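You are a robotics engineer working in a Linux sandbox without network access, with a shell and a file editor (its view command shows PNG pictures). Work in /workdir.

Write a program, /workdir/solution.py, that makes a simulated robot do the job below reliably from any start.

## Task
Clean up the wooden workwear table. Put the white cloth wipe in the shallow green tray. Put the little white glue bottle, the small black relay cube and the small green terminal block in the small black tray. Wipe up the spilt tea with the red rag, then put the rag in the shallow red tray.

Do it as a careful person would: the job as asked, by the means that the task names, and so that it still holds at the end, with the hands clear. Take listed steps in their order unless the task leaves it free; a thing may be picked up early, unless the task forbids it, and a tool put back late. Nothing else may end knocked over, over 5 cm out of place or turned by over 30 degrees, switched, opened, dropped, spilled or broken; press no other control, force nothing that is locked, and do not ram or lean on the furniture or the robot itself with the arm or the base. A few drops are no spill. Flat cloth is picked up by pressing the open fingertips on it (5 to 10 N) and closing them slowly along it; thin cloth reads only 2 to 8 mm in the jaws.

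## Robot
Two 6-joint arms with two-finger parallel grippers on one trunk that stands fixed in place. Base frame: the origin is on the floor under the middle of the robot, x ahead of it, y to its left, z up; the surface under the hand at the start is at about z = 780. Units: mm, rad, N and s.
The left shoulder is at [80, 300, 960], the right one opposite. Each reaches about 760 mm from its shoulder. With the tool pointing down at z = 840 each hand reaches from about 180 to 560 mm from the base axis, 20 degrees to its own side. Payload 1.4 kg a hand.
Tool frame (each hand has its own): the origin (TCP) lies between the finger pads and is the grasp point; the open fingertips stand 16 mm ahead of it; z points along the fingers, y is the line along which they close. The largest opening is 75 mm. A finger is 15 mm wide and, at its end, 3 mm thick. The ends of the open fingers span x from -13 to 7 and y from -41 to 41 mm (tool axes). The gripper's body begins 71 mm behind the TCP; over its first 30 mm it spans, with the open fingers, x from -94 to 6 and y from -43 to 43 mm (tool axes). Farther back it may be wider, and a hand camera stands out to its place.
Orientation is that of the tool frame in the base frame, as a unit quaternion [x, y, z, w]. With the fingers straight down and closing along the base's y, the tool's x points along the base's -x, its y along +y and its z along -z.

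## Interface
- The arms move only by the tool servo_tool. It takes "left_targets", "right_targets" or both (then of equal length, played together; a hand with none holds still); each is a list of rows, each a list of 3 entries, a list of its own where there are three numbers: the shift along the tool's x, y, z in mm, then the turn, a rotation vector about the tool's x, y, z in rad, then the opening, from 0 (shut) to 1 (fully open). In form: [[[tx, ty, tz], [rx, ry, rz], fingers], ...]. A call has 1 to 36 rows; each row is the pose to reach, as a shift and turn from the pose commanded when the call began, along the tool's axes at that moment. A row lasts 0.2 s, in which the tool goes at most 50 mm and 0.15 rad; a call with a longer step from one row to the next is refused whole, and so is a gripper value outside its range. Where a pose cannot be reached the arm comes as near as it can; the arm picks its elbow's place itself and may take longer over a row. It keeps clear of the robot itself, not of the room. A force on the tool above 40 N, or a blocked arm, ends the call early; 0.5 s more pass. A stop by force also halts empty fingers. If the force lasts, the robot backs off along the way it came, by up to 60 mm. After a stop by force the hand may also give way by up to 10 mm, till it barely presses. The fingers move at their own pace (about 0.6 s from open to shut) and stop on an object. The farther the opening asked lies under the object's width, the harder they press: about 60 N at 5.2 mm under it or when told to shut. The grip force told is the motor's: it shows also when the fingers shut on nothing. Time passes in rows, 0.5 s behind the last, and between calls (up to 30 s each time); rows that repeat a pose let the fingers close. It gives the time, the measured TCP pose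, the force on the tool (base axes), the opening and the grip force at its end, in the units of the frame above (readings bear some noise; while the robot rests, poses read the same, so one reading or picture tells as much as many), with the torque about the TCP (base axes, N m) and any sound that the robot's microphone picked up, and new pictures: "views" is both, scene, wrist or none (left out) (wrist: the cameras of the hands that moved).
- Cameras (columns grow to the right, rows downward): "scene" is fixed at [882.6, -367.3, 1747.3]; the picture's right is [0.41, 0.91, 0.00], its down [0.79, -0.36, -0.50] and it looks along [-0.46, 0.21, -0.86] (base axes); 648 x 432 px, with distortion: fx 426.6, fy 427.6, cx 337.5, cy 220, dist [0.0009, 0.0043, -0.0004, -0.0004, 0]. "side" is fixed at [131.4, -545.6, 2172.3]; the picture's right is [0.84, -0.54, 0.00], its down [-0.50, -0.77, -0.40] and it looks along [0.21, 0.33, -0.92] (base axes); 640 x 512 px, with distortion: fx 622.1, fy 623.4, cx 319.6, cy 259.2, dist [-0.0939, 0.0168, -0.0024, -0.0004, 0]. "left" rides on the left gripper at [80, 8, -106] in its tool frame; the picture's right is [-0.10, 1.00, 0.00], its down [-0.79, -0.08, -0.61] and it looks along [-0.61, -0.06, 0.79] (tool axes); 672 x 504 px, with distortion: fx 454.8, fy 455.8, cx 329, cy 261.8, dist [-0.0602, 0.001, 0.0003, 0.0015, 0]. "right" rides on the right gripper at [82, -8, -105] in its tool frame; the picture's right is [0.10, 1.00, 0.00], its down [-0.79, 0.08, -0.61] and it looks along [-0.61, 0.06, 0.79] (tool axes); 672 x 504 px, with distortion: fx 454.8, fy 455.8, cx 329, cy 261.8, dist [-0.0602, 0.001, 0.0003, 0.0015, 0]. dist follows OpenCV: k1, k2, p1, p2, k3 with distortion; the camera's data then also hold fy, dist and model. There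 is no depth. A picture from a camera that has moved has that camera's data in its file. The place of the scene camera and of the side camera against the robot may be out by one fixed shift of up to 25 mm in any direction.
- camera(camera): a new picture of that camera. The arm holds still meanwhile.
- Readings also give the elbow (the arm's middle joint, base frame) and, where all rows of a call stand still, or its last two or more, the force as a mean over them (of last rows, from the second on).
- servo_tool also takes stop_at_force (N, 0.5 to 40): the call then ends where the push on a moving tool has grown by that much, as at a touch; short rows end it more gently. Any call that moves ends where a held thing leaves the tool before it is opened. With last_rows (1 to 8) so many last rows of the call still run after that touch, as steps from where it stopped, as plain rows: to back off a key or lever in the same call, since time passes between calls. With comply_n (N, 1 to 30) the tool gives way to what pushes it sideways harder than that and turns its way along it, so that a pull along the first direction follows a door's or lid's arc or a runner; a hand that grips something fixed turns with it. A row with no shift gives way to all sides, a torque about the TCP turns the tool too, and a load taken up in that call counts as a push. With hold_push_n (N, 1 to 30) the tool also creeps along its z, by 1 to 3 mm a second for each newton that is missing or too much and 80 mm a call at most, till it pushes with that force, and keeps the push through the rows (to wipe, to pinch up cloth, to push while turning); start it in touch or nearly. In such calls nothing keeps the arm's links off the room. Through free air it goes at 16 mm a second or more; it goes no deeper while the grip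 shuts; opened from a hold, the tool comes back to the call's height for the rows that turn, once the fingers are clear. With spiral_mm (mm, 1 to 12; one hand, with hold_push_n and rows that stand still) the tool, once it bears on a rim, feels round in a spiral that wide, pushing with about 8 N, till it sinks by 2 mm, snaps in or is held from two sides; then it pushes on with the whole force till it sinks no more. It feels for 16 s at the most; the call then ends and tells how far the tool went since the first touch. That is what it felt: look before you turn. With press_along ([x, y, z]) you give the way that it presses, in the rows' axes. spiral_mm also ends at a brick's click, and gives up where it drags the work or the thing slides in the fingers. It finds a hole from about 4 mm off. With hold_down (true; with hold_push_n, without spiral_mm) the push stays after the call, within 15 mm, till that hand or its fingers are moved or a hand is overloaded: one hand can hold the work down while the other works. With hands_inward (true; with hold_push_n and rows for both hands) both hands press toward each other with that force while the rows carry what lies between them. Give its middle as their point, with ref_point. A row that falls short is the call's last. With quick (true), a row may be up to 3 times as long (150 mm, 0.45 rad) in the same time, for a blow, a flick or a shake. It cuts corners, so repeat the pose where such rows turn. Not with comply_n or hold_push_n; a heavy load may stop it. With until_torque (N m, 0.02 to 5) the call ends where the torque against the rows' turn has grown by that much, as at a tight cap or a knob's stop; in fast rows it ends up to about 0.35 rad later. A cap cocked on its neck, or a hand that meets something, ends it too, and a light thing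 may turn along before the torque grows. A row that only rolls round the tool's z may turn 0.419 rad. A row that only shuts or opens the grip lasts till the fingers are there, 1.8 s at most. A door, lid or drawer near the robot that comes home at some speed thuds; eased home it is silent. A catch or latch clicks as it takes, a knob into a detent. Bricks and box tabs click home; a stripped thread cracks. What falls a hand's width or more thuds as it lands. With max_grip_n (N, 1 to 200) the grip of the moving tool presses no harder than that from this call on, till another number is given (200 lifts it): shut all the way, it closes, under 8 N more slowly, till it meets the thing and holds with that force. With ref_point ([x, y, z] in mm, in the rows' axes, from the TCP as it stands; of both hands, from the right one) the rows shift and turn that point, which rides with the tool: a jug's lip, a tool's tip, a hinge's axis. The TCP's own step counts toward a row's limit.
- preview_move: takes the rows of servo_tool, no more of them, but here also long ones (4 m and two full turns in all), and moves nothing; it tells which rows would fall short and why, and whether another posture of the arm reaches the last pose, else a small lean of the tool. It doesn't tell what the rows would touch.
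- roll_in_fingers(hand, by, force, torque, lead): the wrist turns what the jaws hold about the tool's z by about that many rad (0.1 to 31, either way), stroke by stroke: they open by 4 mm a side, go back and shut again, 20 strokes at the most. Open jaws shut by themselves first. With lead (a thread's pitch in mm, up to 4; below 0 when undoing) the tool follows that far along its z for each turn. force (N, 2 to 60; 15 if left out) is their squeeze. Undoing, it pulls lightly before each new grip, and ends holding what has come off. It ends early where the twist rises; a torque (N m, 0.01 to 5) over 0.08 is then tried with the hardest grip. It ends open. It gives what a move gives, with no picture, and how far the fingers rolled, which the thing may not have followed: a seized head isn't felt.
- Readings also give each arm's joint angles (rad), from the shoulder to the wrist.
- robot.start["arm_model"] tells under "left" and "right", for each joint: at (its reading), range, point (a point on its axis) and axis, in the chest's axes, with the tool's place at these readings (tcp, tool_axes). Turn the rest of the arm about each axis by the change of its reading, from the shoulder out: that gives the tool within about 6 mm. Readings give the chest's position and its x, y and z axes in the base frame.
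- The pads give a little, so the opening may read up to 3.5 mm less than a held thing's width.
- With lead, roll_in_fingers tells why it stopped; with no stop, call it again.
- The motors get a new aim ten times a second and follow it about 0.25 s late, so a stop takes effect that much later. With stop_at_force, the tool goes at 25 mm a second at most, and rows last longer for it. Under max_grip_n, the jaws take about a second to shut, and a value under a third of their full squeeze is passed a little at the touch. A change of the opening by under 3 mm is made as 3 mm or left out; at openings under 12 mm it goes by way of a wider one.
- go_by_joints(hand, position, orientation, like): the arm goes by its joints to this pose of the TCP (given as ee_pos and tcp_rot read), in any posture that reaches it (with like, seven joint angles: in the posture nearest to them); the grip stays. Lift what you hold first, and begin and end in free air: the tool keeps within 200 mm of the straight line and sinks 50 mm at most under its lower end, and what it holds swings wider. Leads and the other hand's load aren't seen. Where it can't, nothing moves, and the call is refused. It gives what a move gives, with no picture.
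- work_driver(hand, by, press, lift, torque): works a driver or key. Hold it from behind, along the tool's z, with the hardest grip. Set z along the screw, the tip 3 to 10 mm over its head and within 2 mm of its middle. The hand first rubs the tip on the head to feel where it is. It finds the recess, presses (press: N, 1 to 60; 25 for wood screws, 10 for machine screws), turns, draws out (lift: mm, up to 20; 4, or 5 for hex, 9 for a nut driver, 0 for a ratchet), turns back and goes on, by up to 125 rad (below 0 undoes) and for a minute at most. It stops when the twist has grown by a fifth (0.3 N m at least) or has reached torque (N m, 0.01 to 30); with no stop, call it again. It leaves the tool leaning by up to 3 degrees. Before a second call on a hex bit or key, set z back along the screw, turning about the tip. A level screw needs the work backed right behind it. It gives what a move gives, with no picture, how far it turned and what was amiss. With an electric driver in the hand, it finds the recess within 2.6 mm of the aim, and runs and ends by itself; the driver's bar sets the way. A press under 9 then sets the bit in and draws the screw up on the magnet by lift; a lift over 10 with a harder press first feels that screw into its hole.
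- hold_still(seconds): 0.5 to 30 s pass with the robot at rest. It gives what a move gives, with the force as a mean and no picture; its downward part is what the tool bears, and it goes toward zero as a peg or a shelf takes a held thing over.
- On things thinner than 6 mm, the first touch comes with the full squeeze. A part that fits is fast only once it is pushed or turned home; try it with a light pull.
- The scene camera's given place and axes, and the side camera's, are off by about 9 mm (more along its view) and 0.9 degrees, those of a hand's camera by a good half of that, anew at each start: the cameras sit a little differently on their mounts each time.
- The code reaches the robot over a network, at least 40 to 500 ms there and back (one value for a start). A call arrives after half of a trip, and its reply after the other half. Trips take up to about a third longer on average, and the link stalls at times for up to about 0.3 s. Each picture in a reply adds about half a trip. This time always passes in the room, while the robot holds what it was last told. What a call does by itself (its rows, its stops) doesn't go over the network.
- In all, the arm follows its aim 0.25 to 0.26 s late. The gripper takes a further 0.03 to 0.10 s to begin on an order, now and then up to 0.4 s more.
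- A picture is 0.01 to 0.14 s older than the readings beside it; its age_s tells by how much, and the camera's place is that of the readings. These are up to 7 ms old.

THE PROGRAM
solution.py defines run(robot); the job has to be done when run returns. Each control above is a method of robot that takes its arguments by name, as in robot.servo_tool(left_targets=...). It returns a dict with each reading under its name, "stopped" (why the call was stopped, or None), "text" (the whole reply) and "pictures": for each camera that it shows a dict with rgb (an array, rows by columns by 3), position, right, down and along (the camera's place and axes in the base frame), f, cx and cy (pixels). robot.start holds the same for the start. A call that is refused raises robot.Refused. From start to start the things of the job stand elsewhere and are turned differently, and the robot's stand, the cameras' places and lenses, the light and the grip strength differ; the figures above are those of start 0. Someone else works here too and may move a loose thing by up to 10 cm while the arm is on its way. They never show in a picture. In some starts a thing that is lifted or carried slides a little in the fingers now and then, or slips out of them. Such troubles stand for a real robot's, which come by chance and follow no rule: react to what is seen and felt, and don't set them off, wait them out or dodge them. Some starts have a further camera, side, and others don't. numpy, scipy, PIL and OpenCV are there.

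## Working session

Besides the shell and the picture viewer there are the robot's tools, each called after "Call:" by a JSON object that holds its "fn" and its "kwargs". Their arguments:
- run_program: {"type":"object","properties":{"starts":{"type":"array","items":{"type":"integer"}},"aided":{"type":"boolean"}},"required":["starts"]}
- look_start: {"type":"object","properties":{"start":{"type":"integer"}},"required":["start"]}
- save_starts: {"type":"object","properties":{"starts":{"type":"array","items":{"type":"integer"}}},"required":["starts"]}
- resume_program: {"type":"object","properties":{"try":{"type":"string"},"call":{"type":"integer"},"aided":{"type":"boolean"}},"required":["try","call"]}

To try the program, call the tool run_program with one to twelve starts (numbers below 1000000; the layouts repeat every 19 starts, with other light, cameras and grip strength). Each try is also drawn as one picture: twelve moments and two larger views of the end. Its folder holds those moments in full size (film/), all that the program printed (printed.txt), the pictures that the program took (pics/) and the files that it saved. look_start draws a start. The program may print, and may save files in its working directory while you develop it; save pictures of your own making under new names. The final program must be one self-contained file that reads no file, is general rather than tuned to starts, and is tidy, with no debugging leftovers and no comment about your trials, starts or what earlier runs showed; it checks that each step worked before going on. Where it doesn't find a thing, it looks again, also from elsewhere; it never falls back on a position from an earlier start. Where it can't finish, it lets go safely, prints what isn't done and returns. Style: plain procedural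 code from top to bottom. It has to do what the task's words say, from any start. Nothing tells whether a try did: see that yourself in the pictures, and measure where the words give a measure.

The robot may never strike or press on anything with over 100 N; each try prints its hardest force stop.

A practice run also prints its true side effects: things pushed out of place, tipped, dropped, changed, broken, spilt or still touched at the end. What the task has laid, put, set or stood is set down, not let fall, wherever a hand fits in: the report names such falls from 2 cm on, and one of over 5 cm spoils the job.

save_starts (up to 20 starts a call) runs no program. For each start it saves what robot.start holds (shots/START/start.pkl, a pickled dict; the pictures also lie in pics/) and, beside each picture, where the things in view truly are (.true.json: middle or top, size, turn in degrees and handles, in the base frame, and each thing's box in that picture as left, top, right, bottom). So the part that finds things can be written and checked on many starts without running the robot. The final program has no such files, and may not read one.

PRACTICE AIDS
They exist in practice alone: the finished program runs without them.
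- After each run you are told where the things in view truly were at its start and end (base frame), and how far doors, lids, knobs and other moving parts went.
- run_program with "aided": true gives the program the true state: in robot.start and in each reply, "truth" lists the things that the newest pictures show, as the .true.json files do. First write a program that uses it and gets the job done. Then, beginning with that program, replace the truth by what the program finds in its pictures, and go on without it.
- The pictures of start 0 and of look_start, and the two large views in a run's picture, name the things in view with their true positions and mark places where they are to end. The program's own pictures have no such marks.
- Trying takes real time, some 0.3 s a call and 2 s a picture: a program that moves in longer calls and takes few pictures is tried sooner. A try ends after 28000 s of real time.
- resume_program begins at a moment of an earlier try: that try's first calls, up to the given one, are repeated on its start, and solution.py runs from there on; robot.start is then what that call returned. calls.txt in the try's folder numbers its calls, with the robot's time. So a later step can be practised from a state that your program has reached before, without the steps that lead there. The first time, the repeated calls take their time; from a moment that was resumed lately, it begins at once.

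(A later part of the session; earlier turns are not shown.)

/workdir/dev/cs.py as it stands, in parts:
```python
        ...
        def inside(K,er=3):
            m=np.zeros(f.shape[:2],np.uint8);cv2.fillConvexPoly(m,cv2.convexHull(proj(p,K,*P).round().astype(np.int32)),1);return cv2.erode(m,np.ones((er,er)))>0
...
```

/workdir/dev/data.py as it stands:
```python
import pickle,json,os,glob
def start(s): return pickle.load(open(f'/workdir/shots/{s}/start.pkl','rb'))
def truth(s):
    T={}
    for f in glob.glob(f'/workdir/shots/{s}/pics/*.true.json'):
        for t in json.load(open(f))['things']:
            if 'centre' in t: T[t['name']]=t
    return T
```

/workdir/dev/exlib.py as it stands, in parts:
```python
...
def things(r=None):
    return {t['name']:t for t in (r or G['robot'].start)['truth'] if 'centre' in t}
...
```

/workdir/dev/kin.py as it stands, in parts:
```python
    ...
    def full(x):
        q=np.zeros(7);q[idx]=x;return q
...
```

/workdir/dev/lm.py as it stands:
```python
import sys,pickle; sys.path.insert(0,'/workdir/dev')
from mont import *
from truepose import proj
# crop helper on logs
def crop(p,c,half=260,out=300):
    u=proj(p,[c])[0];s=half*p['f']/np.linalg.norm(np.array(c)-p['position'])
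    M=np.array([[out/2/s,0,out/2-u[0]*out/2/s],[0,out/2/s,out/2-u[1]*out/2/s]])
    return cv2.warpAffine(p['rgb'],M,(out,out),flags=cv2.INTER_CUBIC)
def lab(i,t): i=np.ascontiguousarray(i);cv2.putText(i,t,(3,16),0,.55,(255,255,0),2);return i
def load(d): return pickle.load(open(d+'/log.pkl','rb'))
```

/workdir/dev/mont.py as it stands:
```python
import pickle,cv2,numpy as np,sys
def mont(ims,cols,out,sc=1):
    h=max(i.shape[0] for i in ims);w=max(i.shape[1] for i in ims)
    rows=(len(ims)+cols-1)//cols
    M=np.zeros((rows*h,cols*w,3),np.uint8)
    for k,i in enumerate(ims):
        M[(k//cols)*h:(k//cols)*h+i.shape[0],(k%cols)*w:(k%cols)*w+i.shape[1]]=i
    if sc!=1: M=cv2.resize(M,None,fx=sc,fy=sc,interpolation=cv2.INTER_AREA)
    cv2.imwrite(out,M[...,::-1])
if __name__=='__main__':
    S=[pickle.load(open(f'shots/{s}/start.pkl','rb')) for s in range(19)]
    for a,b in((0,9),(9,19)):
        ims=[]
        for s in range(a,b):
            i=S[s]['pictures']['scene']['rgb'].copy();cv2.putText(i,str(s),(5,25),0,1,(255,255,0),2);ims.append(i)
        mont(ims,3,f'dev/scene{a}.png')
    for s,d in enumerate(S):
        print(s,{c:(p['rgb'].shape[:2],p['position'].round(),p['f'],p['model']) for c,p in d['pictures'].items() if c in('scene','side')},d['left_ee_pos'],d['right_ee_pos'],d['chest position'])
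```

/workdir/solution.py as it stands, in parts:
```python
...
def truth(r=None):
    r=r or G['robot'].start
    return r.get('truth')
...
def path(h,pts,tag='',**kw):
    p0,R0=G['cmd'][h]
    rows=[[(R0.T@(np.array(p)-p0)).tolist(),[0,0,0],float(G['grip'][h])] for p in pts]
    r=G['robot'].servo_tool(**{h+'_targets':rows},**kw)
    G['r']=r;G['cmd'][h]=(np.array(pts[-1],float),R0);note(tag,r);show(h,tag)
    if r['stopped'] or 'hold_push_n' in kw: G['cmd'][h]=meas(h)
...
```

View /workdir/dev/m.png

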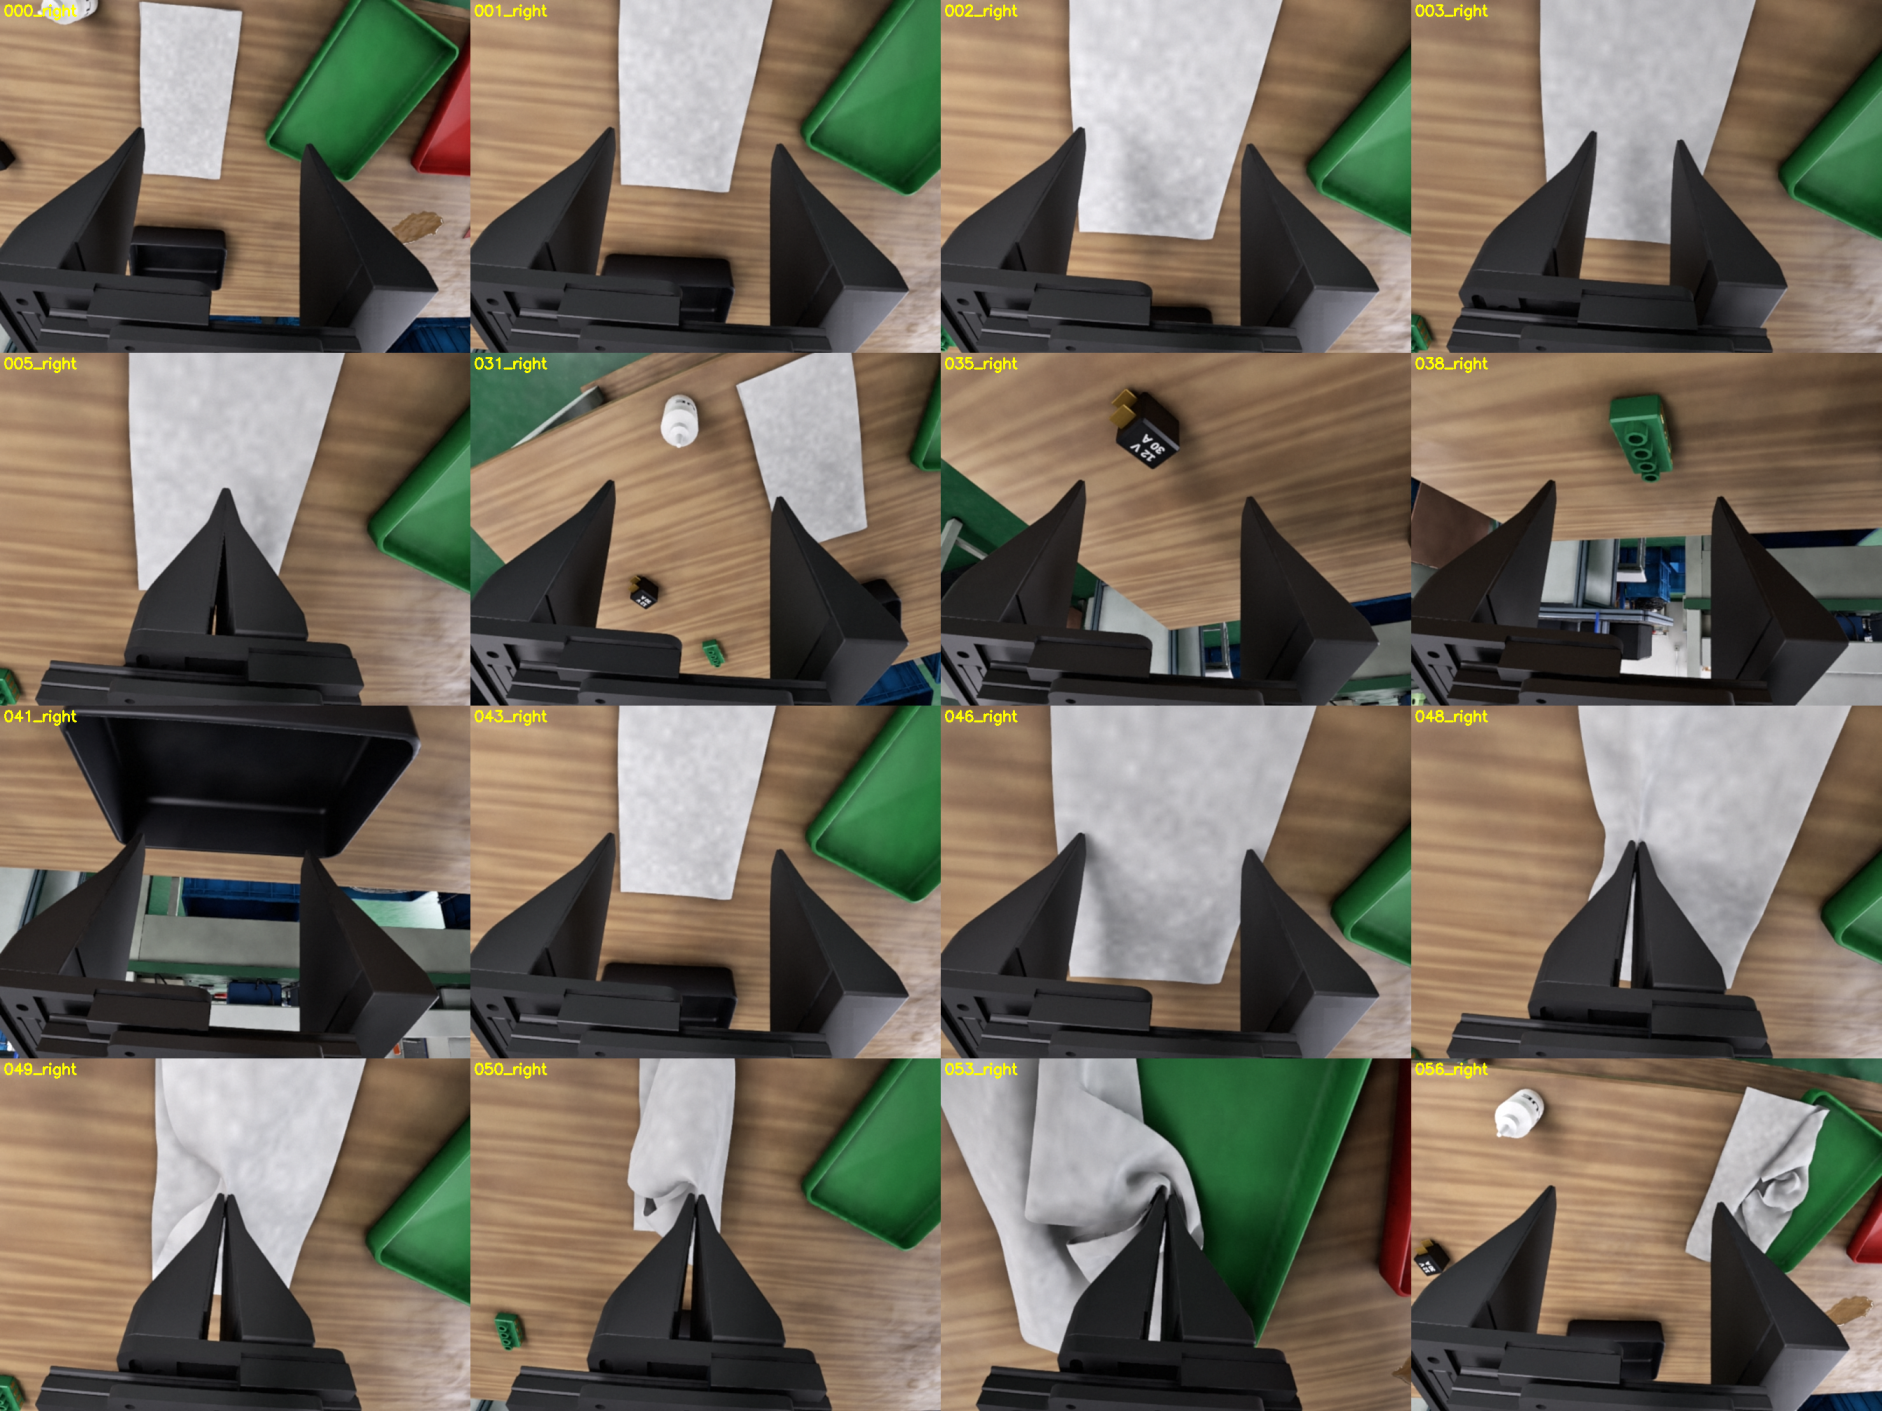

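```bash
cd /workdir
python3 - <<'E'
import sys; sys.path.insert(0,'dev')
from lm import *; from data import *
L=load('runs/002_start0')
print([ (t,[k for k in r if k!='pictures'][:8]) for t,r,c in L if 'right_ee_pos' not in r][:2])
print([(i,t) for i,(t,r,c) in enumerate(L) if 'right' in r.get('pictures',{})])
import cv2
def cr(n,u,v,h,o=450):
    i=cv2.imread(f'runs/002_start0/pics/{n}_right.png')[...,::-1]
    M=np.array([[o/2/h,0,o/2-u*o/2/h],[0,o/2/h,o/2-v*o/2/h]]);return cv2.warpAffine(i,M,(o,o),flags=cv2.INTER_CUBIC)
ims=[cr('035',295,108,75),cr('038',330,120,80),cr('031',298,100,60),cr('056',158,78,60)]
for s,n in((1,'glue bottle'),(5,'glue bottle'),(14,'glue bottle'),(7,'relay'),(11,'four-way terminal block'),(17,'four-way terminal block'),(3,'glue bottle'),(16,'four-way terminal block')):
    p=start(s)['pictures']['right' if s not in(1,) else 'scene'];ims.append(crop(p,truth(s)[n]['centre'],70,450))
mont(ims,4,'dev/m.png')
print({t['foot_top_z'][0] for s in range(59) for t in truth(s).values() if 'foot_top_z' in t},{(n,tuple(t['size'])) for s in range(59) for n,t in truth(s).items() if 'size' in t})
print(np.array([start(s)['pictures']['scene']['position'] for s in range(59)]).round().T)
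print(sum('side' in start(s)['pictures'] for s in range(59)))
E
```

```text
[('', ['stopped', 'text', 'taken', 'truth'])]
[(0, 'start'), (1, 'wipe900'), (2, 'wipe830'), (3, 'g.5'), (4, 'g0'), (26, 'bottle'), (27, 'bottle'), (29, 'relay'), (30, 'relay'), (32, 'block'), (33, 'block'), (35, 'black'), (36, 'black'), (38, 'wipe900'), (40, 'touch'), (42, 'pinch'), (43, 'lift'), (44, 'lift'), (46, 'over'), (47, 'down'), (49, 'up'), (50, 'home')]
{780.0} {('relay', (28.0, 22.0, 26.0)), ('black parts tray', (140.0, 100.0, 40.0)), ('four-way terminal block', (48.0, 22.0, 18.0)), ('red reject tray', (190.0, 130.0, 22.0)), ('green pass tray', (190.0, 130.0, 22.0)), ('glue bottle', (28.0, 27.0, 95.0))}
[[ 8.830e+02  1.122e+03  9.740e+02  7.070e+02  6.060e+02  1.086e+03
   1.053e+03  9.290e+02  1.206e+03  1.309e+03  1.234e+03  8.730e+02
   1.192e+03  1.051e+03  7.070e+02  8.740e+02  9.330e+02  1.374e+03
   7.250e+02  9.090e+02  1.119e+03  7.640e+02  1.308e+03  1.095e+03
   1.017e+03  1.063e+03  1.376e+03  9.410e+02  1.424e+03  1.150e+03
   9.090e+02  1.235e+03  9.680e+02  1.471e+03  1.073e+03  1.188e+03
   6.780e+02  8.630e+02  7.180e+02  1.158e+03  1.298e+03  6.940e+02
   1.220e+03  9.040e+02  1.204e+03  9.110e+02  1.027e+03  5.370e+02
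   6.590e+02  1.066e+03  1.120e+03  1.014e+03  1.127e+03  7.830e+02
   1.193e+03  1.094e+03  1.111e+03  1.105e+03  8.590e+02]
 [-3.670e+02 -1.670e+02  3.330e+02 -5.550e+02  5.080e+02  3.810e+02
  -2.220e+02  4.120e+02 -1.690e+02  5.760e+02 -1.310e+02 -2.920e+02
   1.000e+00 -4.840e+02  5.110e+02 -3.020e+02  4.000e+01 -1.770e+02
   5.270e+02 -4.380e+02  1.120e+02  6.800e+02  3.840e+02  7.600e+01
   3.500e+01 -2.340e+02  4.630e+02  3.560e+02 -4.060e+02 -1.060e+02
   3.820e+02  1.320e+02 -5.960e+02  2.610e+02 -4.390e+02  1.360e+02
  -5.140e+02 -8.220e+02 -6.310e+02  6.300e+01 -1.840e+02 -4.390e+02
  -1.570e+02  2.680e+02  2.440e+02 -1.730e+02  1.510e+02 -5.770e+02
  -5.040e+02 -2.360e+02 -3.970e+02  7.700e+01  2.600e+01 -5.700e+02
  -3.700e+01  3.580e+02 -1.000e+01  7.300e+01 -3.200e+02]
 [ 1.747e+03  1.452e+03  1.693e+03  1.602e+03  1.722e+03  1.415e+03
   1.602e+03  1.574e+03  1.476e+03  1.667e+03  1.442e+03  1.722e+03
   1.489e+03  1.435e+03  1.654e+03  1.698e+03  1.722e+03  1.763e+03
   1.610e+03  1.699e+03  1.463e+03  1.544e+03  1.757e+03  1.655e+03
   1.627e+03  1.587e+03  1.594e+03  1.651e+03  1.662e+03  1.567e+03
   1.638e+03  1.392e+03  1.411e+03  1.597e+03  1.441e+03  1.423e+03
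   1.634e+03  1.927e+03  1.688e+03  1.412e+03  1.413e+03  1.694e+03
   1.516e+03  1.666e+03  1.419e+03  1.716e+03  1.666e+03  1.715e+03
   1.739e+03  1.579e+03  1.468e+03  1.675e+03  1.530e+03  1.572e+03
   1.447e+03  1.492e+03  1.579e+03  1.607e+03  1.664e+03]]
59
```

View /workdir/dev/m.png

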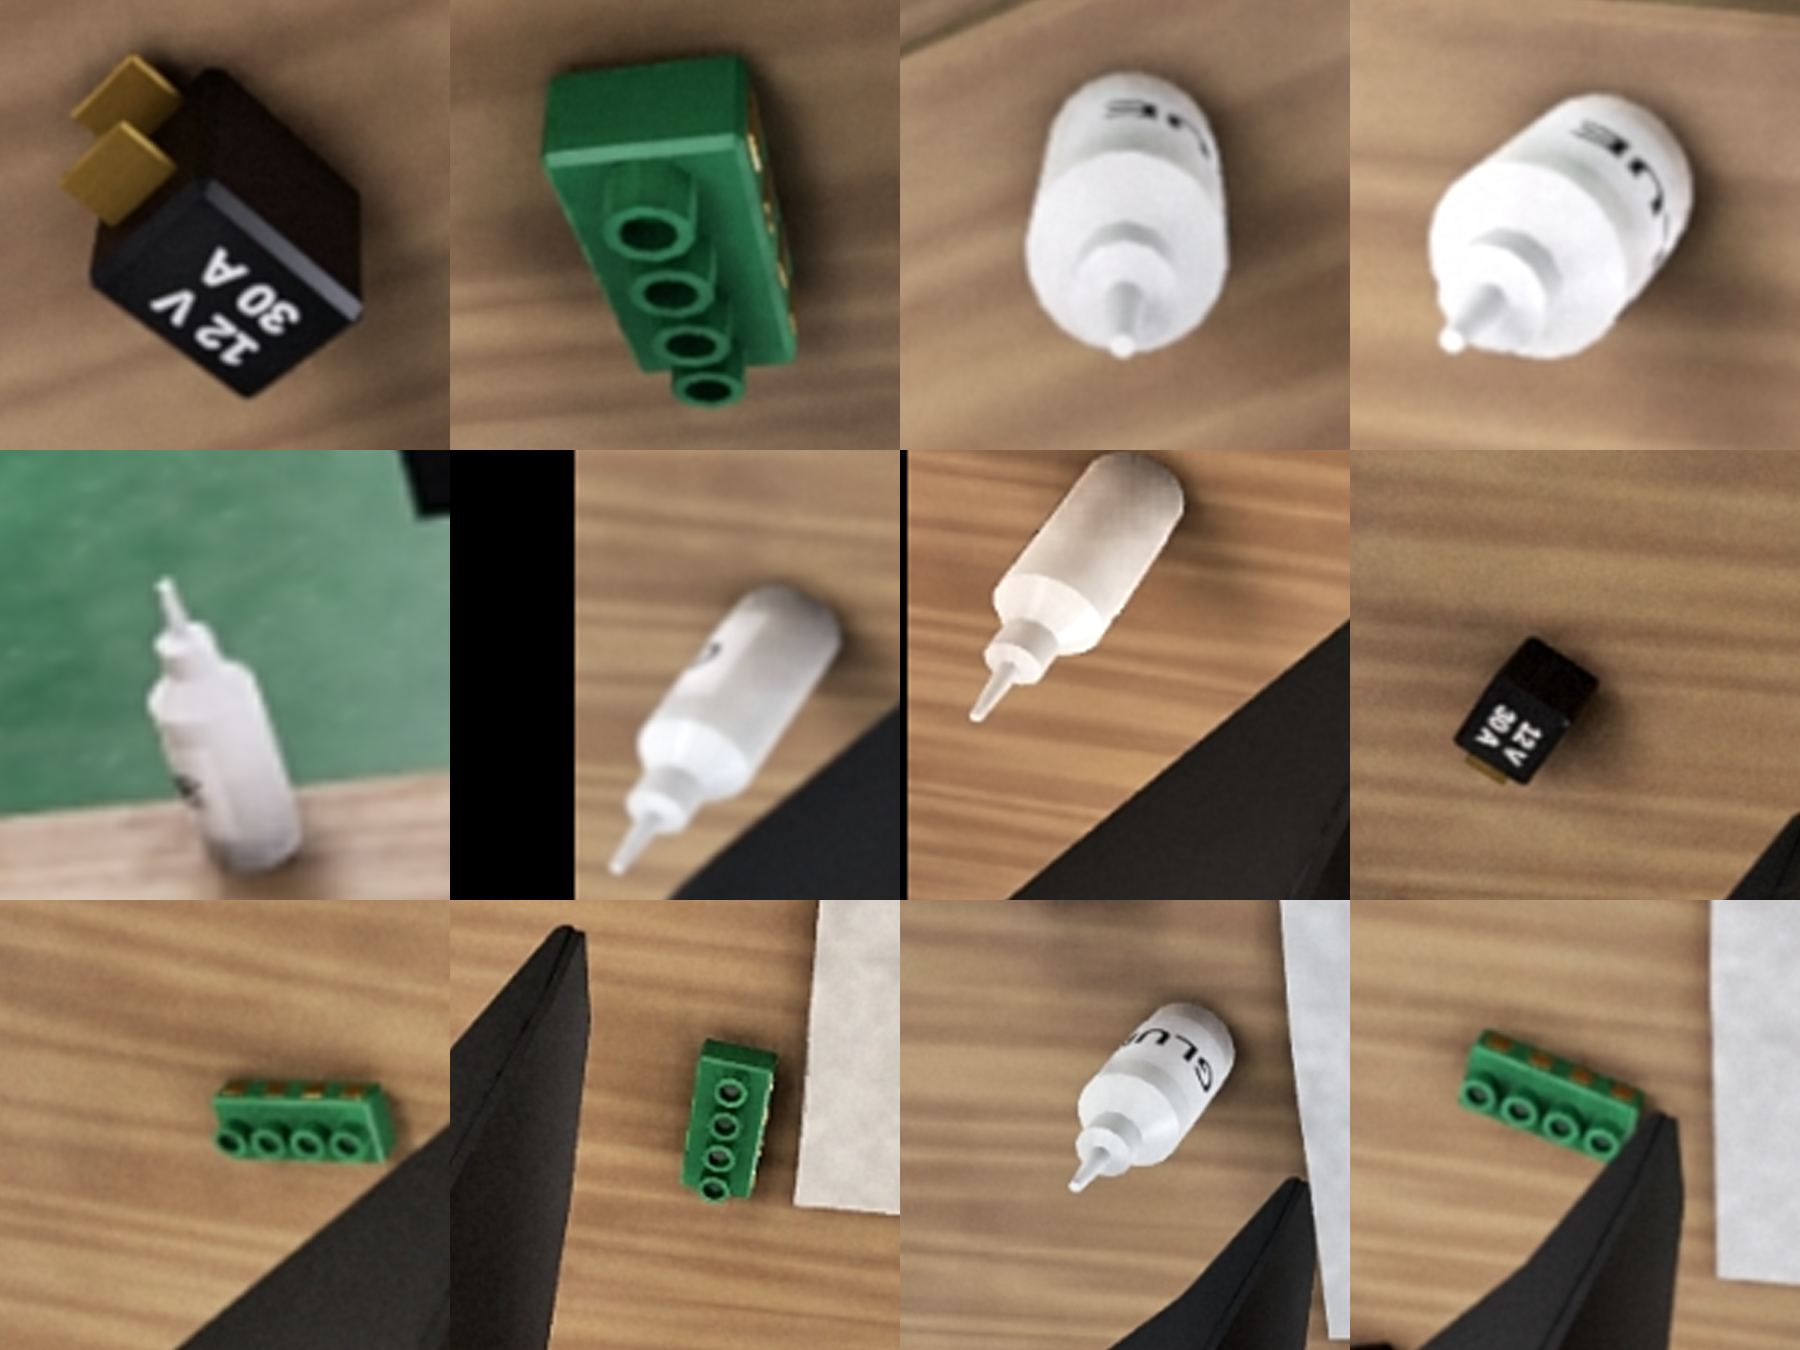

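```bash
mkdir -p /workdir/dev/src && cd /workdir/dev/src && cat > a_head.py <<'E'
"""Clean up the workwear table.

The right hand lays the wipe in the green tray and sets the glue bottle, the relay and the terminal block in the
black tray. The left hand mops up the tea with the rag and lays the rag in the red tray.

Lengths are in mm, angles in degrees, and all is in the base frame unless said otherwise. What the program knows
at any moment is kept in one record, w, which is handed to the functions.
"""
import itertools
from types import SimpleNamespace

import cv2
import numpy as np
from scipy.optimize import least_squares
from scipy.spatial.transform import Rotation

# ---------------------------------------------------------------- the robot and the things

TABLE = 780.0
UP = np.array([0.0, 0.0, 1.0])
FULL_GAP = 75.0
ARM_AXIS = {"left": np.array([60.0, 300.0, 960.0]), "right": np.array([60.0, -300.0, 960.0])}
UPPER_ARM, FOREARM = 264.0, 252.3
WRIST = np.array([-43.0, 0.0, -167.0])  # where the last two axes cross, tool frame
# A finger's cross-sections from its tip to its root: tool z, least tool x, thickness.
FINGER = np.array([[15, -8, 3], [6, -11, 4], [-5, -20, 8], [-17, -28, 12], [-30, -37, 16], [-43, -47, 20],
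                   [-55, -58, 24]], float)

TRAYS = ("black tray", "green tray", "red tray")
PARTS = ("glue bottle", "relay", "terminal block")
COLOUR = {"black tray": "black", "green tray": "tray green", "red tray": "tray red", "glue bottle": "white",
          "relay": "black", "terminal block": "green", "wipe": "white", "rag": "red", "tea": "brown"}
WOOD = np.array([140.0, 110.0, 83.0])  # pictures are balanced so that the table has this colour
TRAY_FLOOR, TRAY_WALL = 3.0, 5.0


def ring(length, width, corner, z, x=0.0):
    """Points round a level rectangle with rounded corners."""
    a = np.radians(np.add.outer([0, 90, 180, 270], [1, 23, 45, 67, 89])).ravel()
    return np.c_[x + np.sign(np.cos(a)) * (length / 2 - corner) + corner * np.cos(a),
                 np.sign(np.sin(a)) * (width / 2 - corner) + corner * np.sin(a), np.full(a.size, z)]


def slab(length, width, corner, bottom, top, x=0.0):
    return np.vstack([ring(length, width, corner, z, x) for z in (bottom, top)])


def turned(*profile):
    """A convex body of revolution, given as (diameter, height) pairs."""
    return np.vstack([ring(d, d, d / 2, z) for d, z in profile])


# Each rigid thing is a list of convex pieces, the main body first, with the middle of its foot at the origin.
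SHAPE = {
    "black tray": [slab(140, 100, 10, 0, 40)],
    "green tray": [slab(190, 130, 10, 0, 22)],
    "red tray": [slab(190, 130, 10, 0, 22)],
    "glue bottle": [turned((27, 0), (27, 57), (14, 66)), turned((14, 66), (14, 75)), turned((6, 75), (3, 95))],
    "relay": [slab(28, 22, 1.5, 0, 26)],
    "terminal block": [slab(48, 22, 1.5, 0, 13), slab(44, 9, 4.5, 13, 18)],
}
# The ways in which a part can lie, as turns about x and y from the way it normally stands.
RESTS = {"glue bottle": [(0, 0), (0, 90)], "relay": [(0, 0), (90, 0), (0, 90)],
         "terminal block": [(0, 0), (90, 0), (0, 90)]}


# ---------------------------------------------------------------- geometry

def unit(v):
    return v / np.linalg.norm(v, axis=-1, keepdims=True)


def wrap(angle, period=360.0):
    return (angle + period / 2) % period - period / 2


def spin(yaw):
    c, s = np.cos(np.radians(yaw)), np.sin(np.radians(yaw))
    return np.array([[c, -s, 0.0], [s, c, 0.0], [0.0, 0.0, 1.0]])


def rotation(vector):
    return Rotation.from_rotvec(vector, degrees=True).as_matrix()


def azimuth(hand, point):
    offset = np.asarray(point)[..., :2] - ARM_AXIS[hand][:2]
    return np.degrees(np.arctan2(offset[..., 1], offset[..., 0]))


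def make_thing(name, place, yaw=0.0, rest=(0, 0)):
    """A rigid thing whose main body stands with the middle of its foot at place."""
    lying = Rotation.from_euler("xy", rest, degrees=True).as_matrix()
    pieces = [piece @ lying.T for piece in SHAPE[name]]
    low, high = pieces[0].min(axis=0), pieces[0].max(axis=0)
    foot = np.r_[(low[:2] + high[:2]) / 2, low[2]]
    return SimpleNamespace(name=name, place=np.array(place, float), yaw=yaw, rest=rest, size=high - low,
                           pieces=[piece - foot for piece in pieces])


def pieces_of(thing):
    return [piece @ spin(thing.yaw).T + thing.place for piece in thing.pieces]


def overhang(tray, points):
    """How far points lie outside a tray's outline, seen from above; negative inside."""
    local = (np.asarray(points) - tray.place) @ spin(tray.yaw)
    return (abs(local[..., :2]) - tray.size[:2] / 2).max(axis=-1)


def box_points(xs, ys, zs):
    return np.array(list(itertools.product(xs, ys, zs)), float)


def hand_pieces(hand, gap):
    """The hand as convex pieces in the tool frame: two fingers, body, camera and wrist."""
    fingers = [np.vstack([box_points((7, (7 + x) / 2, x), (s * gap / 2, s * (gap / 2 + thick)), (z,))
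                          for z, x, thick in FINGER]) for s in (-1, 1)]
    rack = gap / 2 + 48
    body = np.vstack([box_points(np.linspace(-94, 7, 7), np.linspace(-rack, rack, 9), (-63,)),
                      box_points(np.linspace(-85, -20, 4), (-gap / 2 - 24, -gap / 2, gap / 2, gap / 2 + 24), (-55,)),
                      box_points(np.linspace(-94, 7, 4), (-43, 0, 43), (-101,))])
    side = 8 if hand == "left" else -8
    camera = np.vstack([box_points((68, 84, 100), side + np.array([-16, 0, 16]), (-96, -126)),
                        box_points((20, 35, 50), (-8, 8), (-122,))])
    wrist = box_points((-88, -43, 2), (-45, 0, 45), (-110, -170, -225, -280))
    return fingers + [body, camera, wrist]


def reading(w, hand):
    return np.array(w.reply[hand + "_ee_pos"], float), Rotation.from_quat(w.reply[hand + "_tcp_rot"]).as_matrix()


def gap_of(w, hand):
    return w.reply[hand + "_finger_gap"]


def droop(w, hand, point):
    """The turn by which the true hand differs from its reading; it swings round with the arm."""
    return rotation(spin(azimuth(hand, point)) @ w.droop[hand])


def hand_pose(w, hand):
    point, axes = reading(w, hand)
    return point, droop(w, hand, point) @ axes


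E
cat > b_see.py <<'E'
# ---------------------------------------------------------------- pictures

def to_pixels(view, points):
    """Where points of the room show in a picture."""
    local = (np.asarray(points, float) - view.place) @ view.axes
    flat = local[:, :2] / np.maximum(local[:, 2:], 5.0)
    r2 = np.minimum((flat ** 2).sum(axis=1, keepdims=True), 1.5)
    return flat * (1 + view.dist[0] * r2 + view.dist[1] * r2 ** 2) * view.lens.diagonal()[:2] + view.lens[:2, 2]


def undistort(view, pixels):
    return cv2.undistortPoints(np.array(pixels, float).reshape(-1, 1, 2), view.lens, view.dist)[:, 0]


def to_level(view, pixels, z):
    """Where the rays of these pixels meet the level z; rays that don't fall end far away."""
    rays = np.c_[undistort(view, pixels), np.ones(len(pixels))] @ view.axes.T
    return view.place + rays * (z - view.place[2]) / np.minimum(rays[:, 2:], -1e-3)


def silhouette(view, pieces):
    mask = np.zeros(view.rgb.shape[:2], np.uint8)
    for piece in pieces:
        if ((piece - view.place) @ view.axes[:, 2]).max() > 5:
            corners = np.clip(to_pixels(view, piece), -5000, 5000).round().astype(np.int32)
            cv2.fillConvexPoly(mask, cv2.convexHull(corners), 1)
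    return mask > 0


def morph(mask, operation, radius):
    disc = cv2.getStructuringElement(cv2.MORPH_ELLIPSE, (2 * int(radius) + 1,) * 2)
    return cv2.morphologyEx(mask.astype(np.uint8), operation, disc) > 0


def grow(mask, radius):
    return morph(mask, cv2.MORPH_DILATE, radius)


def blobs(mask, least):
    """The connected regions of a mask with at least so many pixels, the largest first."""
    _, labels, stats, _ = cv2.connectedComponentsWithStats(mask.astype(np.uint8))
    areas = stats[1:, cv2.CC_STAT_AREA]
    return [labels == k + 1 for k in np.argsort(-areas)[:15] if areas[k] >= least]


def pixels_of(mask):
    return np.argwhere(mask)[:, ::-1].astype(float)


def sort_colours(w, camera, rgb):
    """Balance a picture on the table's wood and give a mask for each colour of the job."""
    rgb = cv2.GaussianBlur(rgb.astype(np.float32), (0, 0), 0.7) + 4
    r, g, b = np.moveaxis(rgb, 2, 0)
    woodlike = (g > 0.6 * r) & (g < 0.9 * r) & (b > 0.55 * g) & (b < 0.93 * g) & (r > 60)
    wood = np.median(rgb[woodlike], axis=0) if woodlike.sum() > 2000 else WOOD
    cast = w.cast.setdefault(camera, wood / WOOD * WOOD[1] / wood[1])
    rgb = rgb / cast * WOOD[1] / wood[1]
    red, blue, light = np.log(rgb[..., 0] / rgb[..., 1]), np.log(rgb[..., 2] / rgb[..., 1]), rgb.max(axis=2)
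    warm = red - blue
    return {
        "wood": (red > 0.05) & (red < 0.5) & (warm > 0.2) & (light > 55),
        "white": (red > -0.1) & (warm < 0.2) & (warm > -0.25) & (light > 112),
        "black": ((light < 42) & (abs(red) < 0.55)) | ((light < 100) & (red > -0.15) & (abs(warm) < 0.2)),
        "green": (red < -0.15) & (blue < 0.05) & (light > 25),
        "tray green": (red < -0.15) & (blue < 0.42 * red - 0.2) & (light > 25),
        "red": (red > 0.52) & (blue > -0.4) & (light > 45),
        "tray red": (red > 1.08) & (light > 40),
        "brown": (red > 0.25) & (red < 0.6) & (blue < -0.43) & (light > 60),
    }


def find_fingertips(w, hand, view):
    """Tell from the open fingertips in its picture how far a hand's camera sits from where it is said to."""
    gap, (point, axes) = gap_of(w, hand), hand_pose(w, hand)
    tips = np.array([[7, -gap / 2 - 1.35, 14], [7, gap / 2 + 1.35, 14]]) @ axes.T + point
    dark = np.any(blobs(morph(view.masks["black"], cv2.MORPH_OPEN, 1), 5000) or [view.masks["black"]], axis=0)
    seen = []
    for u, v in to_pixels(view, tips).astype(int):
        corner = np.array([u - 60, v - 70])
        near = pixels_of(dark[v - 70:v + 70, u - 60:u + 60]) + corner
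        top = near[near[:, 1] < near[:, 1].min(initial=1e9) + 5]
        if len(top) == 0 or top[0, 1] == corner[1] or np.ptp(top[:, 0]) > 16:
            return
        seen.append((top[:, 0].mean(), top[0, 1] - 0.5))
    fit = least_squares(lambda shift: (to_pixels(view, tips - axes @ shift) - seen).ravel(), np.zeros(3))
    if np.linalg.norm(fit.x) < 18 and abs(fit.fun).max() < 4:
        w.mount[hand].append(fit.x)


def make_view(w, camera, picture):
    """A picture with its colour masks, its corrected place, and a mask of what the robot itself hides."""
    view = SimpleNamespace(
        camera=camera, rgb=picture["rgb"], masks=sort_colours(w, camera, picture["rgb"]),
        place=np.array(picture["position"], float),
        axes=np.column_stack([picture["right"], picture["down"], picture["along"]]),
        lens=np.array([[picture["f"], 0, picture["cx"]], [0, picture.get("fy", picture["f"]), picture["cy"]],
                       [0, 0, 1]], float),
        dist=np.array(picture.get("dist", np.zeros(5)), float))
    if camera in ARM_AXIS:
        view.pivot, axes = hand_pose(w, camera)
        turn = droop(w, camera, view.pivot)
        view.place, view.axes = view.pivot + turn @ (view.place - view.pivot), turn @ view.axes
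        if gap_of(w, camera) > FULL_GAP - 3:
            find_fingertips(w, camera, view)
        view.place = view.place + axes @ np.median(w.mount[camera] or [np.zeros(3)], axis=0)
        view.slack = np.array([0.1, 0.1, 4, 2, 2, 0.01])
    else:
        shift, turn = w.correction[camera]
        view.pivot = view.place = view.place + shift
        view.axes = turn @ view.axes
        view.slack = np.full(6, 0.01)
    view.hidden = np.zeros(view.rgb.shape[:2], bool)
    for hand in ARM_AXIS:
        point, axes = hand_pose(w, hand)
        pieces = [piece @ axes.T + point for piece in hand_pieces(hand, gap_of(w, hand))]
        if hand == camera:
            view.hidden |= grow(silhouette(view, pieces[:3]), 8 if w.mount[hand] else 30)
        else:
            elbow = box_points(*[(c - 45, c + 45) for c in w.reply[hand + "_elbow"]])
            forearm = np.vstack([elbow, pieces[4][3::4]])
            view.hidden |= grow(silhouette(view, pieces + [forearm]), 4)
    return view


def look(w, camera):
    return make_view(w, camera, w.robot.camera(camera=camera)["pictures"][camera])


# ---------------------------------------------------------------- finding rigid things

def edge_points(view, region, usable):
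    """Points on the outer edge of a region, moved to where the colour changes fastest, without distortion."""
    contours, _ = cv2.findContours(region.astype(np.uint8), cv2.RETR_EXTERNAL, cv2.CHAIN_APPROX_NONE)
    pixels = np.vstack([np.zeros((0, 1, 2), int), *contours])[:, 0]
    pixels = pixels[usable[pixels[:, 1], pixels[:, 0]]]
    if len(pixels) < 12:
        return None
    u, v = pixels[::len(pixels) // 200 + 1].T
    soft = cv2.GaussianBlur(region.astype(np.float32), (0, 0), 1.5)
    outward = -unit(np.stack([g[v, u] for g in np.gradient(soft)[::-1]], axis=1) + 1e-9)
    steps = np.arange(-2.25, 3.3, 0.5)
    probes = np.c_[u, v][:, None] + outward[:, None] * steps[:, None]
    colours = cv2.remap(view.rgb.astype(np.float32), probes.astype(np.float32), None, cv2.INTER_LINEAR)
    change = (np.diff(colours, axis=1) ** 2).sum(axis=2) ** 2 + 1e-9
    return undistort(view, np.c_[u, v] + outward * (change @ (steps[1:] - 0.25) / change.sum(axis=1))[:, None])


def edge_misfit(view, nudge, pieces, edge):
    """Pixels by which edge points lie outside the outline of the pieces, with the camera shifted and turned."""
    turn = rotation(nudge[3:])
    place, axes = view.pivot + turn @ (view.place - view.pivot) + nudge[:3], turn @ view.axes
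    misfit = np.full(len(edge), np.inf)
    for piece in pieces:
        local = (piece - place) @ axes
        flat = local[:, :2] / np.maximum(local[:, 2:], 5.0)
        hull = flat[cv2.convexHull(flat.astype(np.float32), returnPoints=False)[:, 0]]
        normals = unit((np.roll(hull, -1, axis=0) - hull)[:, ::-1] * (1, -1) + 1e-12)
        misfit = np.minimum(misfit, (edge @ normals.T - (hull * normals).sum(axis=1)).max(axis=1))
    return misfit * view.lens[0, 0]


def adjust(sightings, things, scales):
    """Fit things (x, y, yaw) and cameras (within their slack) to sightings: (view, name, edge points).

    Edge points that miss by more than a scale, in pixels, count ever less. Gives the fitted things by name, the
    nudge for each camera and the misfits of the edge points.
    """
    views = {view.camera: view for view, _, _ in sightings}
    slack = np.concatenate([view.slack for view in views.values()] + [(60.0, 60.0, 90.0)] * len(things))

    def unpack(x):
        nudges, moves = np.split(x * slack, [6 * len(views)])
        fitted = {t.name: SimpleNamespace(**{**vars(t), "place": t.place + (dx, dy, 0), "yaw": t.yaw + turn})
                  for t, (dx, dy, turn) in zip(things, moves.reshape(-1, 3))}
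        return fitted, dict(zip(views, nudges.reshape(-1, 6)))

    def misfits(x):
        fitted, nudges = unpack(x)
        return np.concatenate([edge_misfit(view, nudges[view.camera], pieces_of(fitted[name]), edge)
                               for view, name, edge in sightings])

    x = np.zeros(len(slack))
    for scale in scales:
        miss = misfits(x)
        slopes = np.array([misfits(x + 1e-3 * step) - miss for step in np.eye(len(x))]) * 1e3
        weighted = slopes * 0.15 / (1 + (miss / scale) ** 2) / scale ** 2
        x -= np.linalg.solve(weighted @ slopes.T + np.eye(len(x)), weighted @ miss + x)
    return *unpack(x), misfits(x)


def covered(w, view, name):
    """The part of a picture in which a thing can't be told from the robot or from others of its colour."""
    mask = view.hidden.copy()
    mask[:3] = mask[-3:] = mask[:, :3] = mask[:, -3:] = True
    rival = {"relay": "black tray", "terminal block": "green tray", "rag": "red tray"}.get(name)
    if rival in w.things:
        mask |= grow(silhouette(view, pieces_of(w.things[rival])), 3)
    return mask


def sight(w, view, name, level=TABLE):
    """Find a tray or a part in a picture by its colour and outline; None if it doesn't show well enough."""
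    blind = covered(w, view, name)
    mask = morph(view.masks[COLOUR[name]] & ~blind, cv2.MORPH_CLOSE, 1)
    usable, beside_wood = ~grow(blind, 2), grow(view.masks["wood"], 3)
    if name in TRAYS:
        usable &= beside_wood
    best = None
    for region in blobs(mask, 25):
        thing = make_thing(name, (0, 0, level))
        middle = to_level(view, [pixels_of(region).mean(axis=0)], level + thing.size[2] / 2)[0]
        if not (150 < middle[0] < 1000 and abs(middle[1]) < 850):
            continue
        thing.place[:2] = middle[:2]
        px_per_mm = view.lens[0, 0] / np.linalg.norm(middle - view.place)
        share = region.sum() / max(silhouette(view, pieces_of(thing)).sum(), 1)
        edge = edge_points(view, region, usable) if 0.2 < share < 2.2 else None
        if edge is None:
            continue
        fine = max(0.7, 0.6 * px_per_mm)
        coarse = [fine * s for s in (12, 8, 6, 4, 3, 2)]
        tries = []
        for rest in RESTS.get(name, [(0, 0)]):
            yaws = range(0, 180, 30) if name != "glue bottle" else range(0, 360, 45) if any(rest) else [0]
            for yaw in yaws:
                fitted, _, miss = adjust([(view, name, edge)], [make_thing(name, thing.place, yaw, rest)], coarse)
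                tries.append((np.log1p((miss / fine) ** 2).mean() + 0.25 * any(rest), fitted[name]))
        thing = min(tries, key=lambda t: t[0])[1]
        fitted, nudges, miss = adjust([(view, name, edge)], [thing], [2 * fine] * 2 + [fine] * 4)
        nudged = nudge_view(view, nudges[view.camera])
        shape = silhouette(nudged, pieces_of(fitted[name]))
        border = shape & ~morph(shape, cv2.MORPH_ERODE, 1)
        matched = border & usable & grow(region, 2 * fine + 1) & grow(~region & ~shape, 2 * fine + 1)
        found = SimpleNamespace(
            thing=fitted[name], view=view, edge=edge, nudge=nudges[view.camera],
            fit=(abs(miss) < 2.5 * fine).mean(), shown=matched.sum() / outline_length(nudged, fitted[name]),
            wood=(matched & beside_wood).sum() / max(matched.sum(), 1),
            solid=1 - (shape & view.masks["wood"] & ~blind).sum() / max((shape & ~blind).sum(), 1))
        if best is None or found.fit * found.shown * found.wood > best.fit * best.shown * best.wood:
            best = found
    return best


def nudge_view(view, nudge):
    turn = rotation(nudge[3:])
    return SimpleNamespace(**{**vars(view), "axes": turn @ view.axes,
                              "place": view.pivot + turn @ (view.place - view.pivot) + nudge[:3]})


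def outline_length(view, thing):
    corners = to_pixels(view, np.vstack(pieces_of(thing))).astype(np.float32)
    return 0.9 * cv2.arcLength(cv2.convexHull(corners), True)


def new_world(robot):
    return SimpleNamespace(
        robot=robot, reply=robot.start, things={}, cast={},
        droop={hand: np.zeros(3) for hand in ARM_AXIS}, mount={hand: [] for hand in ARM_AXIS},
        correction={camera: (np.zeros(3), np.eye(3)) for camera in robot.start["pictures"] if camera not in ARM_AXIS})
E
cd /workdir && cat > dev/t1.py <<'E'
import sys,time; sys.path.insert(0,'/workdir/dev')
import os; os.environ['OMP_NUM_THREADS']='1'
from data import *; from lm import mont,lab
exec(''.join(open('/workdir/dev/src/'+f).read() for f in ('a_head.py','b_see.py')))
np.set_printoptions(precision=1,suppress=True,linewidth=200)
NAME={'black tray':'black parts tray','green tray':'green pass tray','red tray':'red reject tray','glue bottle':'glue bottle','relay':'relay','terminal block':'four-way terminal block'}
def draw(img,view,pieces,col):
    m=silhouette(view,pieces);img[m&~morph(m,cv2.MORPH_ERODE,1)]=col
if __name__=='__main__':
  ims=[]
  for s in map(int,sys.argv[1:]):
    d=start(s);T=truth(s);w=new_world(SimpleNamespace(start=d))
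    for c in('scene','right','left'):
        t0=time.time();w.things={};v=make_view(w,c,d['pictures'][c]);img=v.rgb.copy();img[v.hidden&~morph(v.hidden,cv2.MORPH_ERODE,1)]=(0,128,255)
        for n in TRAYS+PARTS:
            f=sight(w,v,n)
            if f:
                t=T[NAME[n]];print(s,c,n,(f.thing.place-t['centre'])[:2],round(wrap(f.thing.yaw-t['yaw'],180),1),f.thing.rest,'fit %.2f shown %.2f wood %.2f solid %.2f'%(f.fit,f.shown,f.wood,f.solid),f.nudge[2:5])
                if f.fit>.6 and f.wood>.3:w.things[n]=f.thing
                draw(img,nudge_view(v,f.nudge),pieces_of(f.thing),(255,255,0))
        print('   t',round(time.time()-t0,1),w.mount.get(c));ims.append(lab(img,str(s)))
  mont(ims,3,'/workdir/dev/m.png')
E
python3 dev/t1.py 0 1 3
```

```text
0 scene black tray [-16.8  11.3] 1.4 (0, 0) fit 0.93 shown 0.95 wood 1.00 solid 0.95 [0. 0. 0.]
0 scene green tray [-28.2   8.3] 1.1 (0, 0) fit 0.99 shown 0.64 wood 1.00 solid 1.00 [0. 0. 0.]
0 scene red tray [-31.3   6.7] 2.6 (0, 0) fit 0.80 shown 0.69 wood 1.00 solid 0.98 [0. 0. 0.]
0 scene glue bottle [183.6 -98.3] 38.4 (0, 90) fit 0.76 shown 0.27 wood 1.00 solid 0.30 [ 0. -0.  0.]
0 scene relay [-12.7   5.8] 2.7 (0, 0) fit 0.69 shown 0.49 wood 1.00 solid 0.76 [0. 0. 0.]
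0 scene terminal block [-12.3  11.7] 2.5 (0, 0) fit 0.79 shown 1.03 wood 1.00 solid 0.93 [ 0. -0.  0.]
   t 0.8 None
0 right black tray [26.7 -8.8] 0.2 (0, 0) fit 0.99 shown 0.44 wood 1.00 solid 1.00 [ 0.2  1.  -0.2]
0 right green tray [15.3  3.3] -0.2 (0, 0) fit 0.99 shown 0.27 wood 1.00 solid 1.00 [-1.8  2.8 -0.6]
0 right red tray [  8.  -18.7] 0.5 (0, 0) fit 0.96 shown 0.10 wood 1.00 solid 0.98 [ 0.  -0.1 -0.1]
0 right glue bottle [-3.4 -2. ] -54.1 (0, 0) fit 0.99 shown 0.50 wood 1.00 solid 0.96 [0.3 1.7 3.1]
0 right relay [ 16.1 -24.8] -1.8 (0, 0) fit 1.00 shown 0.30 wood 1.00 solid 0.97 [ 0.1 -0.3  0.3]
0 right terminal block [-296.6  296.1] -18.0 (0, 0) fit 0.28 shown 0.03 wood 1.00 solid 0.09 [-1.1 -0.5  0.3]
   t 0.6 [array([-4.2,  3.1, -9.7])]
0 left red tray [ -8.6 -15.1] -2.9 (0, 0) fit 0.89 shown 0.14 wood 1.00 solid 1.00 [-0.   0.8  0.9]
0 left glue bottle [170.6 974.9] 3.4 (0, 90) fit 0.22 shown 0.21 wood 0.00 solid 1.00 [-0.5 -0.6  0.7]
   t 0.2 [array([-5.2, -4.8,  4.2])]
1 scene black tray [ 8.5 -3.9] 0.8 (0, 0) fit 0.81 shown 1.00 wood 1.00 solid 0.95 [0. 0. 0.]
1 scene green tray [ 8.6 -3.3] -0.7 (0, 0) fit 0.79 shown 0.81 wood 1.00 solid 0.99 [ 0. -0.  0.]
1 scene red tray [ 5.3 -2.3] -0.6 (0, 0) fit 0.57 shown 0.68 wood 1.00 solid 0.98 [0. 0. 0.]
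1 scene glue bottle [ 29.2 110.2] -74.2 (0, 90) fit 0.41 shown 0.47 wood 0.98 solid 0.14 [-0.  0. -0.]
1 scene relay [22.5  4.6] 32.0 (0, 0) fit 0.50 shown 0.54 wood 0.94 solid 0.74 [0. 0. 0.]
1 scene terminal block [11.  -3.2] 1.0 (0, 0) fit 0.72 shown 0.97 wood 1.00 solid 0.95 [ 0. -0.  0.]
   t 0.8 None
1 right green tray [ 1.8 10.2] -0.1 (0, 0) fit 0.99 shown 0.56 wood 1.00 solid 1.00 [ 1.1 -0.1  0. ]
1 right red tray [ 4.5 11.1] -0.9 (0, 0) fit 0.96 shown 0.20 wood 1.00 solid 1.00 [-0.  -0.4 -0.2]
1 right glue bottle [-8.  20.1] 4.8 (0, 0) fit 0.96 shown 0.65 wood 1.00 solid 0.95 [-2.4  1.6  1.6]
1 right relay [128.  245.1] 5.2 (0, 0) fit 0.48 shown 0.28 wood 0.93 solid 0.98 [-0.3 -0.5  0.6]
1 right terminal block [-413.7  288.8] -21.5 (0, 0) fit 1.00 shown 0.33 wood 1.00 solid 0.94 [0.  0.  0.2]
   t 0.9 [array([ 3.2,  4.8, -9.8])]
1 left black tray [19.6 11.9] 2.0 (0, 0) fit 1.00 shown 0.75 wood 1.00 solid 0.97 [ 0.7 -0.7 -1.9]
1 left green tray [11.8  4.5] 1.3 (0, 0) fit 0.98 shown 0.58 wood 1.00 solid 1.00 [ 2.4 -0.9 -1.6]
1 left red tray [7.8 6.1] 1.9 (0, 0) fit 1.00 shown 0.56 wood 1.00 solid 1.00 [ 0.8 -1.1 -2. ]
1 left relay [ 85.6 332.1] -79.1 (0, 0) fit 0.28 shown 0.27 wood 1.00 solid 1.00 [-0.7  0.3  0.9]
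1 left terminal block [-407.8  200.3] -22.3 (90, 0) fit 0.64 shown 0.10 wood 1.00 solid 0.06 [-1.1  0.7  0.2]
   t 0.9 [array([ 3. , -2.7,  2.9])]
3 scene black tray [14.6  2.3] -3.0 (0, 0) fit 0.70 shown 0.65 wood 1.00 solid 0.90 [0. 0. 0.]
3 scene green tray [17.1  8.3] 0.7 (0, 0) fit 0.66 shown 0.60 wood 1.00 solid 0.97 [0. 0. 0.]
3 scene red tray [24.6 -5.7] -0.6 (0, 0) fit 0.74 shown 0.43 wood 1.00 solid 0.97 [0. 0. 0.]
3 scene glue bottle [ -45.9 -262.8] -77.3 (0, 90) fit 0.59 shown 0.53 wood 0.98 solid 0.08 [-0.  0. -0.]
3 scene relay [28.2  6.7] -34.9 (0, 0) fit 0.67 shown 0.59 wood 1.00 solid 0.63 [0. 0. 0.]
3 scene terminal block [16.8  5.6] 0.3 (0, 0) fit 0.97 shown 0.97 wood 1.00 solid 0.88 [ 0.  0. -0.]
   t 0.9 None
3 right black tray [ 9.5 13.8] 1.9 (0, 0) fit 0.97 shown 0.53 wood 1.00 solid 0.98 [ 2.5 -0.7 -1.9]
3 right green tray [-0.7 10.8] 3.1 (0, 0) fit 0.97 shown 0.45 wood 1.00 solid 1.00 [ 0.8  0.5 -1.9]
3 right red tray [11.7 34.8] -88.1 (0, 0) fit 0.98 shown 0.20 wood 1.00 solid 1.00 [-0.  -0.2 -0.2]
3 right glue bottle [-5.5 12.8] -85.9 (0, 0) fit 0.91 shown 0.85 wood 1.00 solid 0.92 [-4.2  0.8  1. ]
3 right relay [203.9 223.1] 39.9 (0, 0) fit 0.29 shown 0.37 wood 1.00 solid 0.94 [-1.3 -0.2  1.3]
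3 right terminal block [-315.1  261.4] 78.8 (0, 0) fit 0.36 shown 0.03 wood 0.14 solid 0.20 [-1.1 -0.7  0.1]
   t 0.8 [array([-4.4,  4.3, -5.2])]
3 left red tray [ 6.3 -5.6] -0.4 (0, 0) fit 1.00 shown 0.42 wood 1.00 solid 1.00 [ 2.5 -0.2  0.9]
3 left relay [322.2 259.7] -52.1 (0, 0) fit 0.96 shown 0.23 wood 1.00 solid 1.00 [-0.1  0.1  0.2]
3 left terminal block [-357.4  512.7] 74.8 (0, 0) fit 0.81 shown 0.36 wood 1.00 solid 1.00 [-1.2  1.2  1. ]
   t 0.3 [array([-2.5, -2.7,  1.9])]
```

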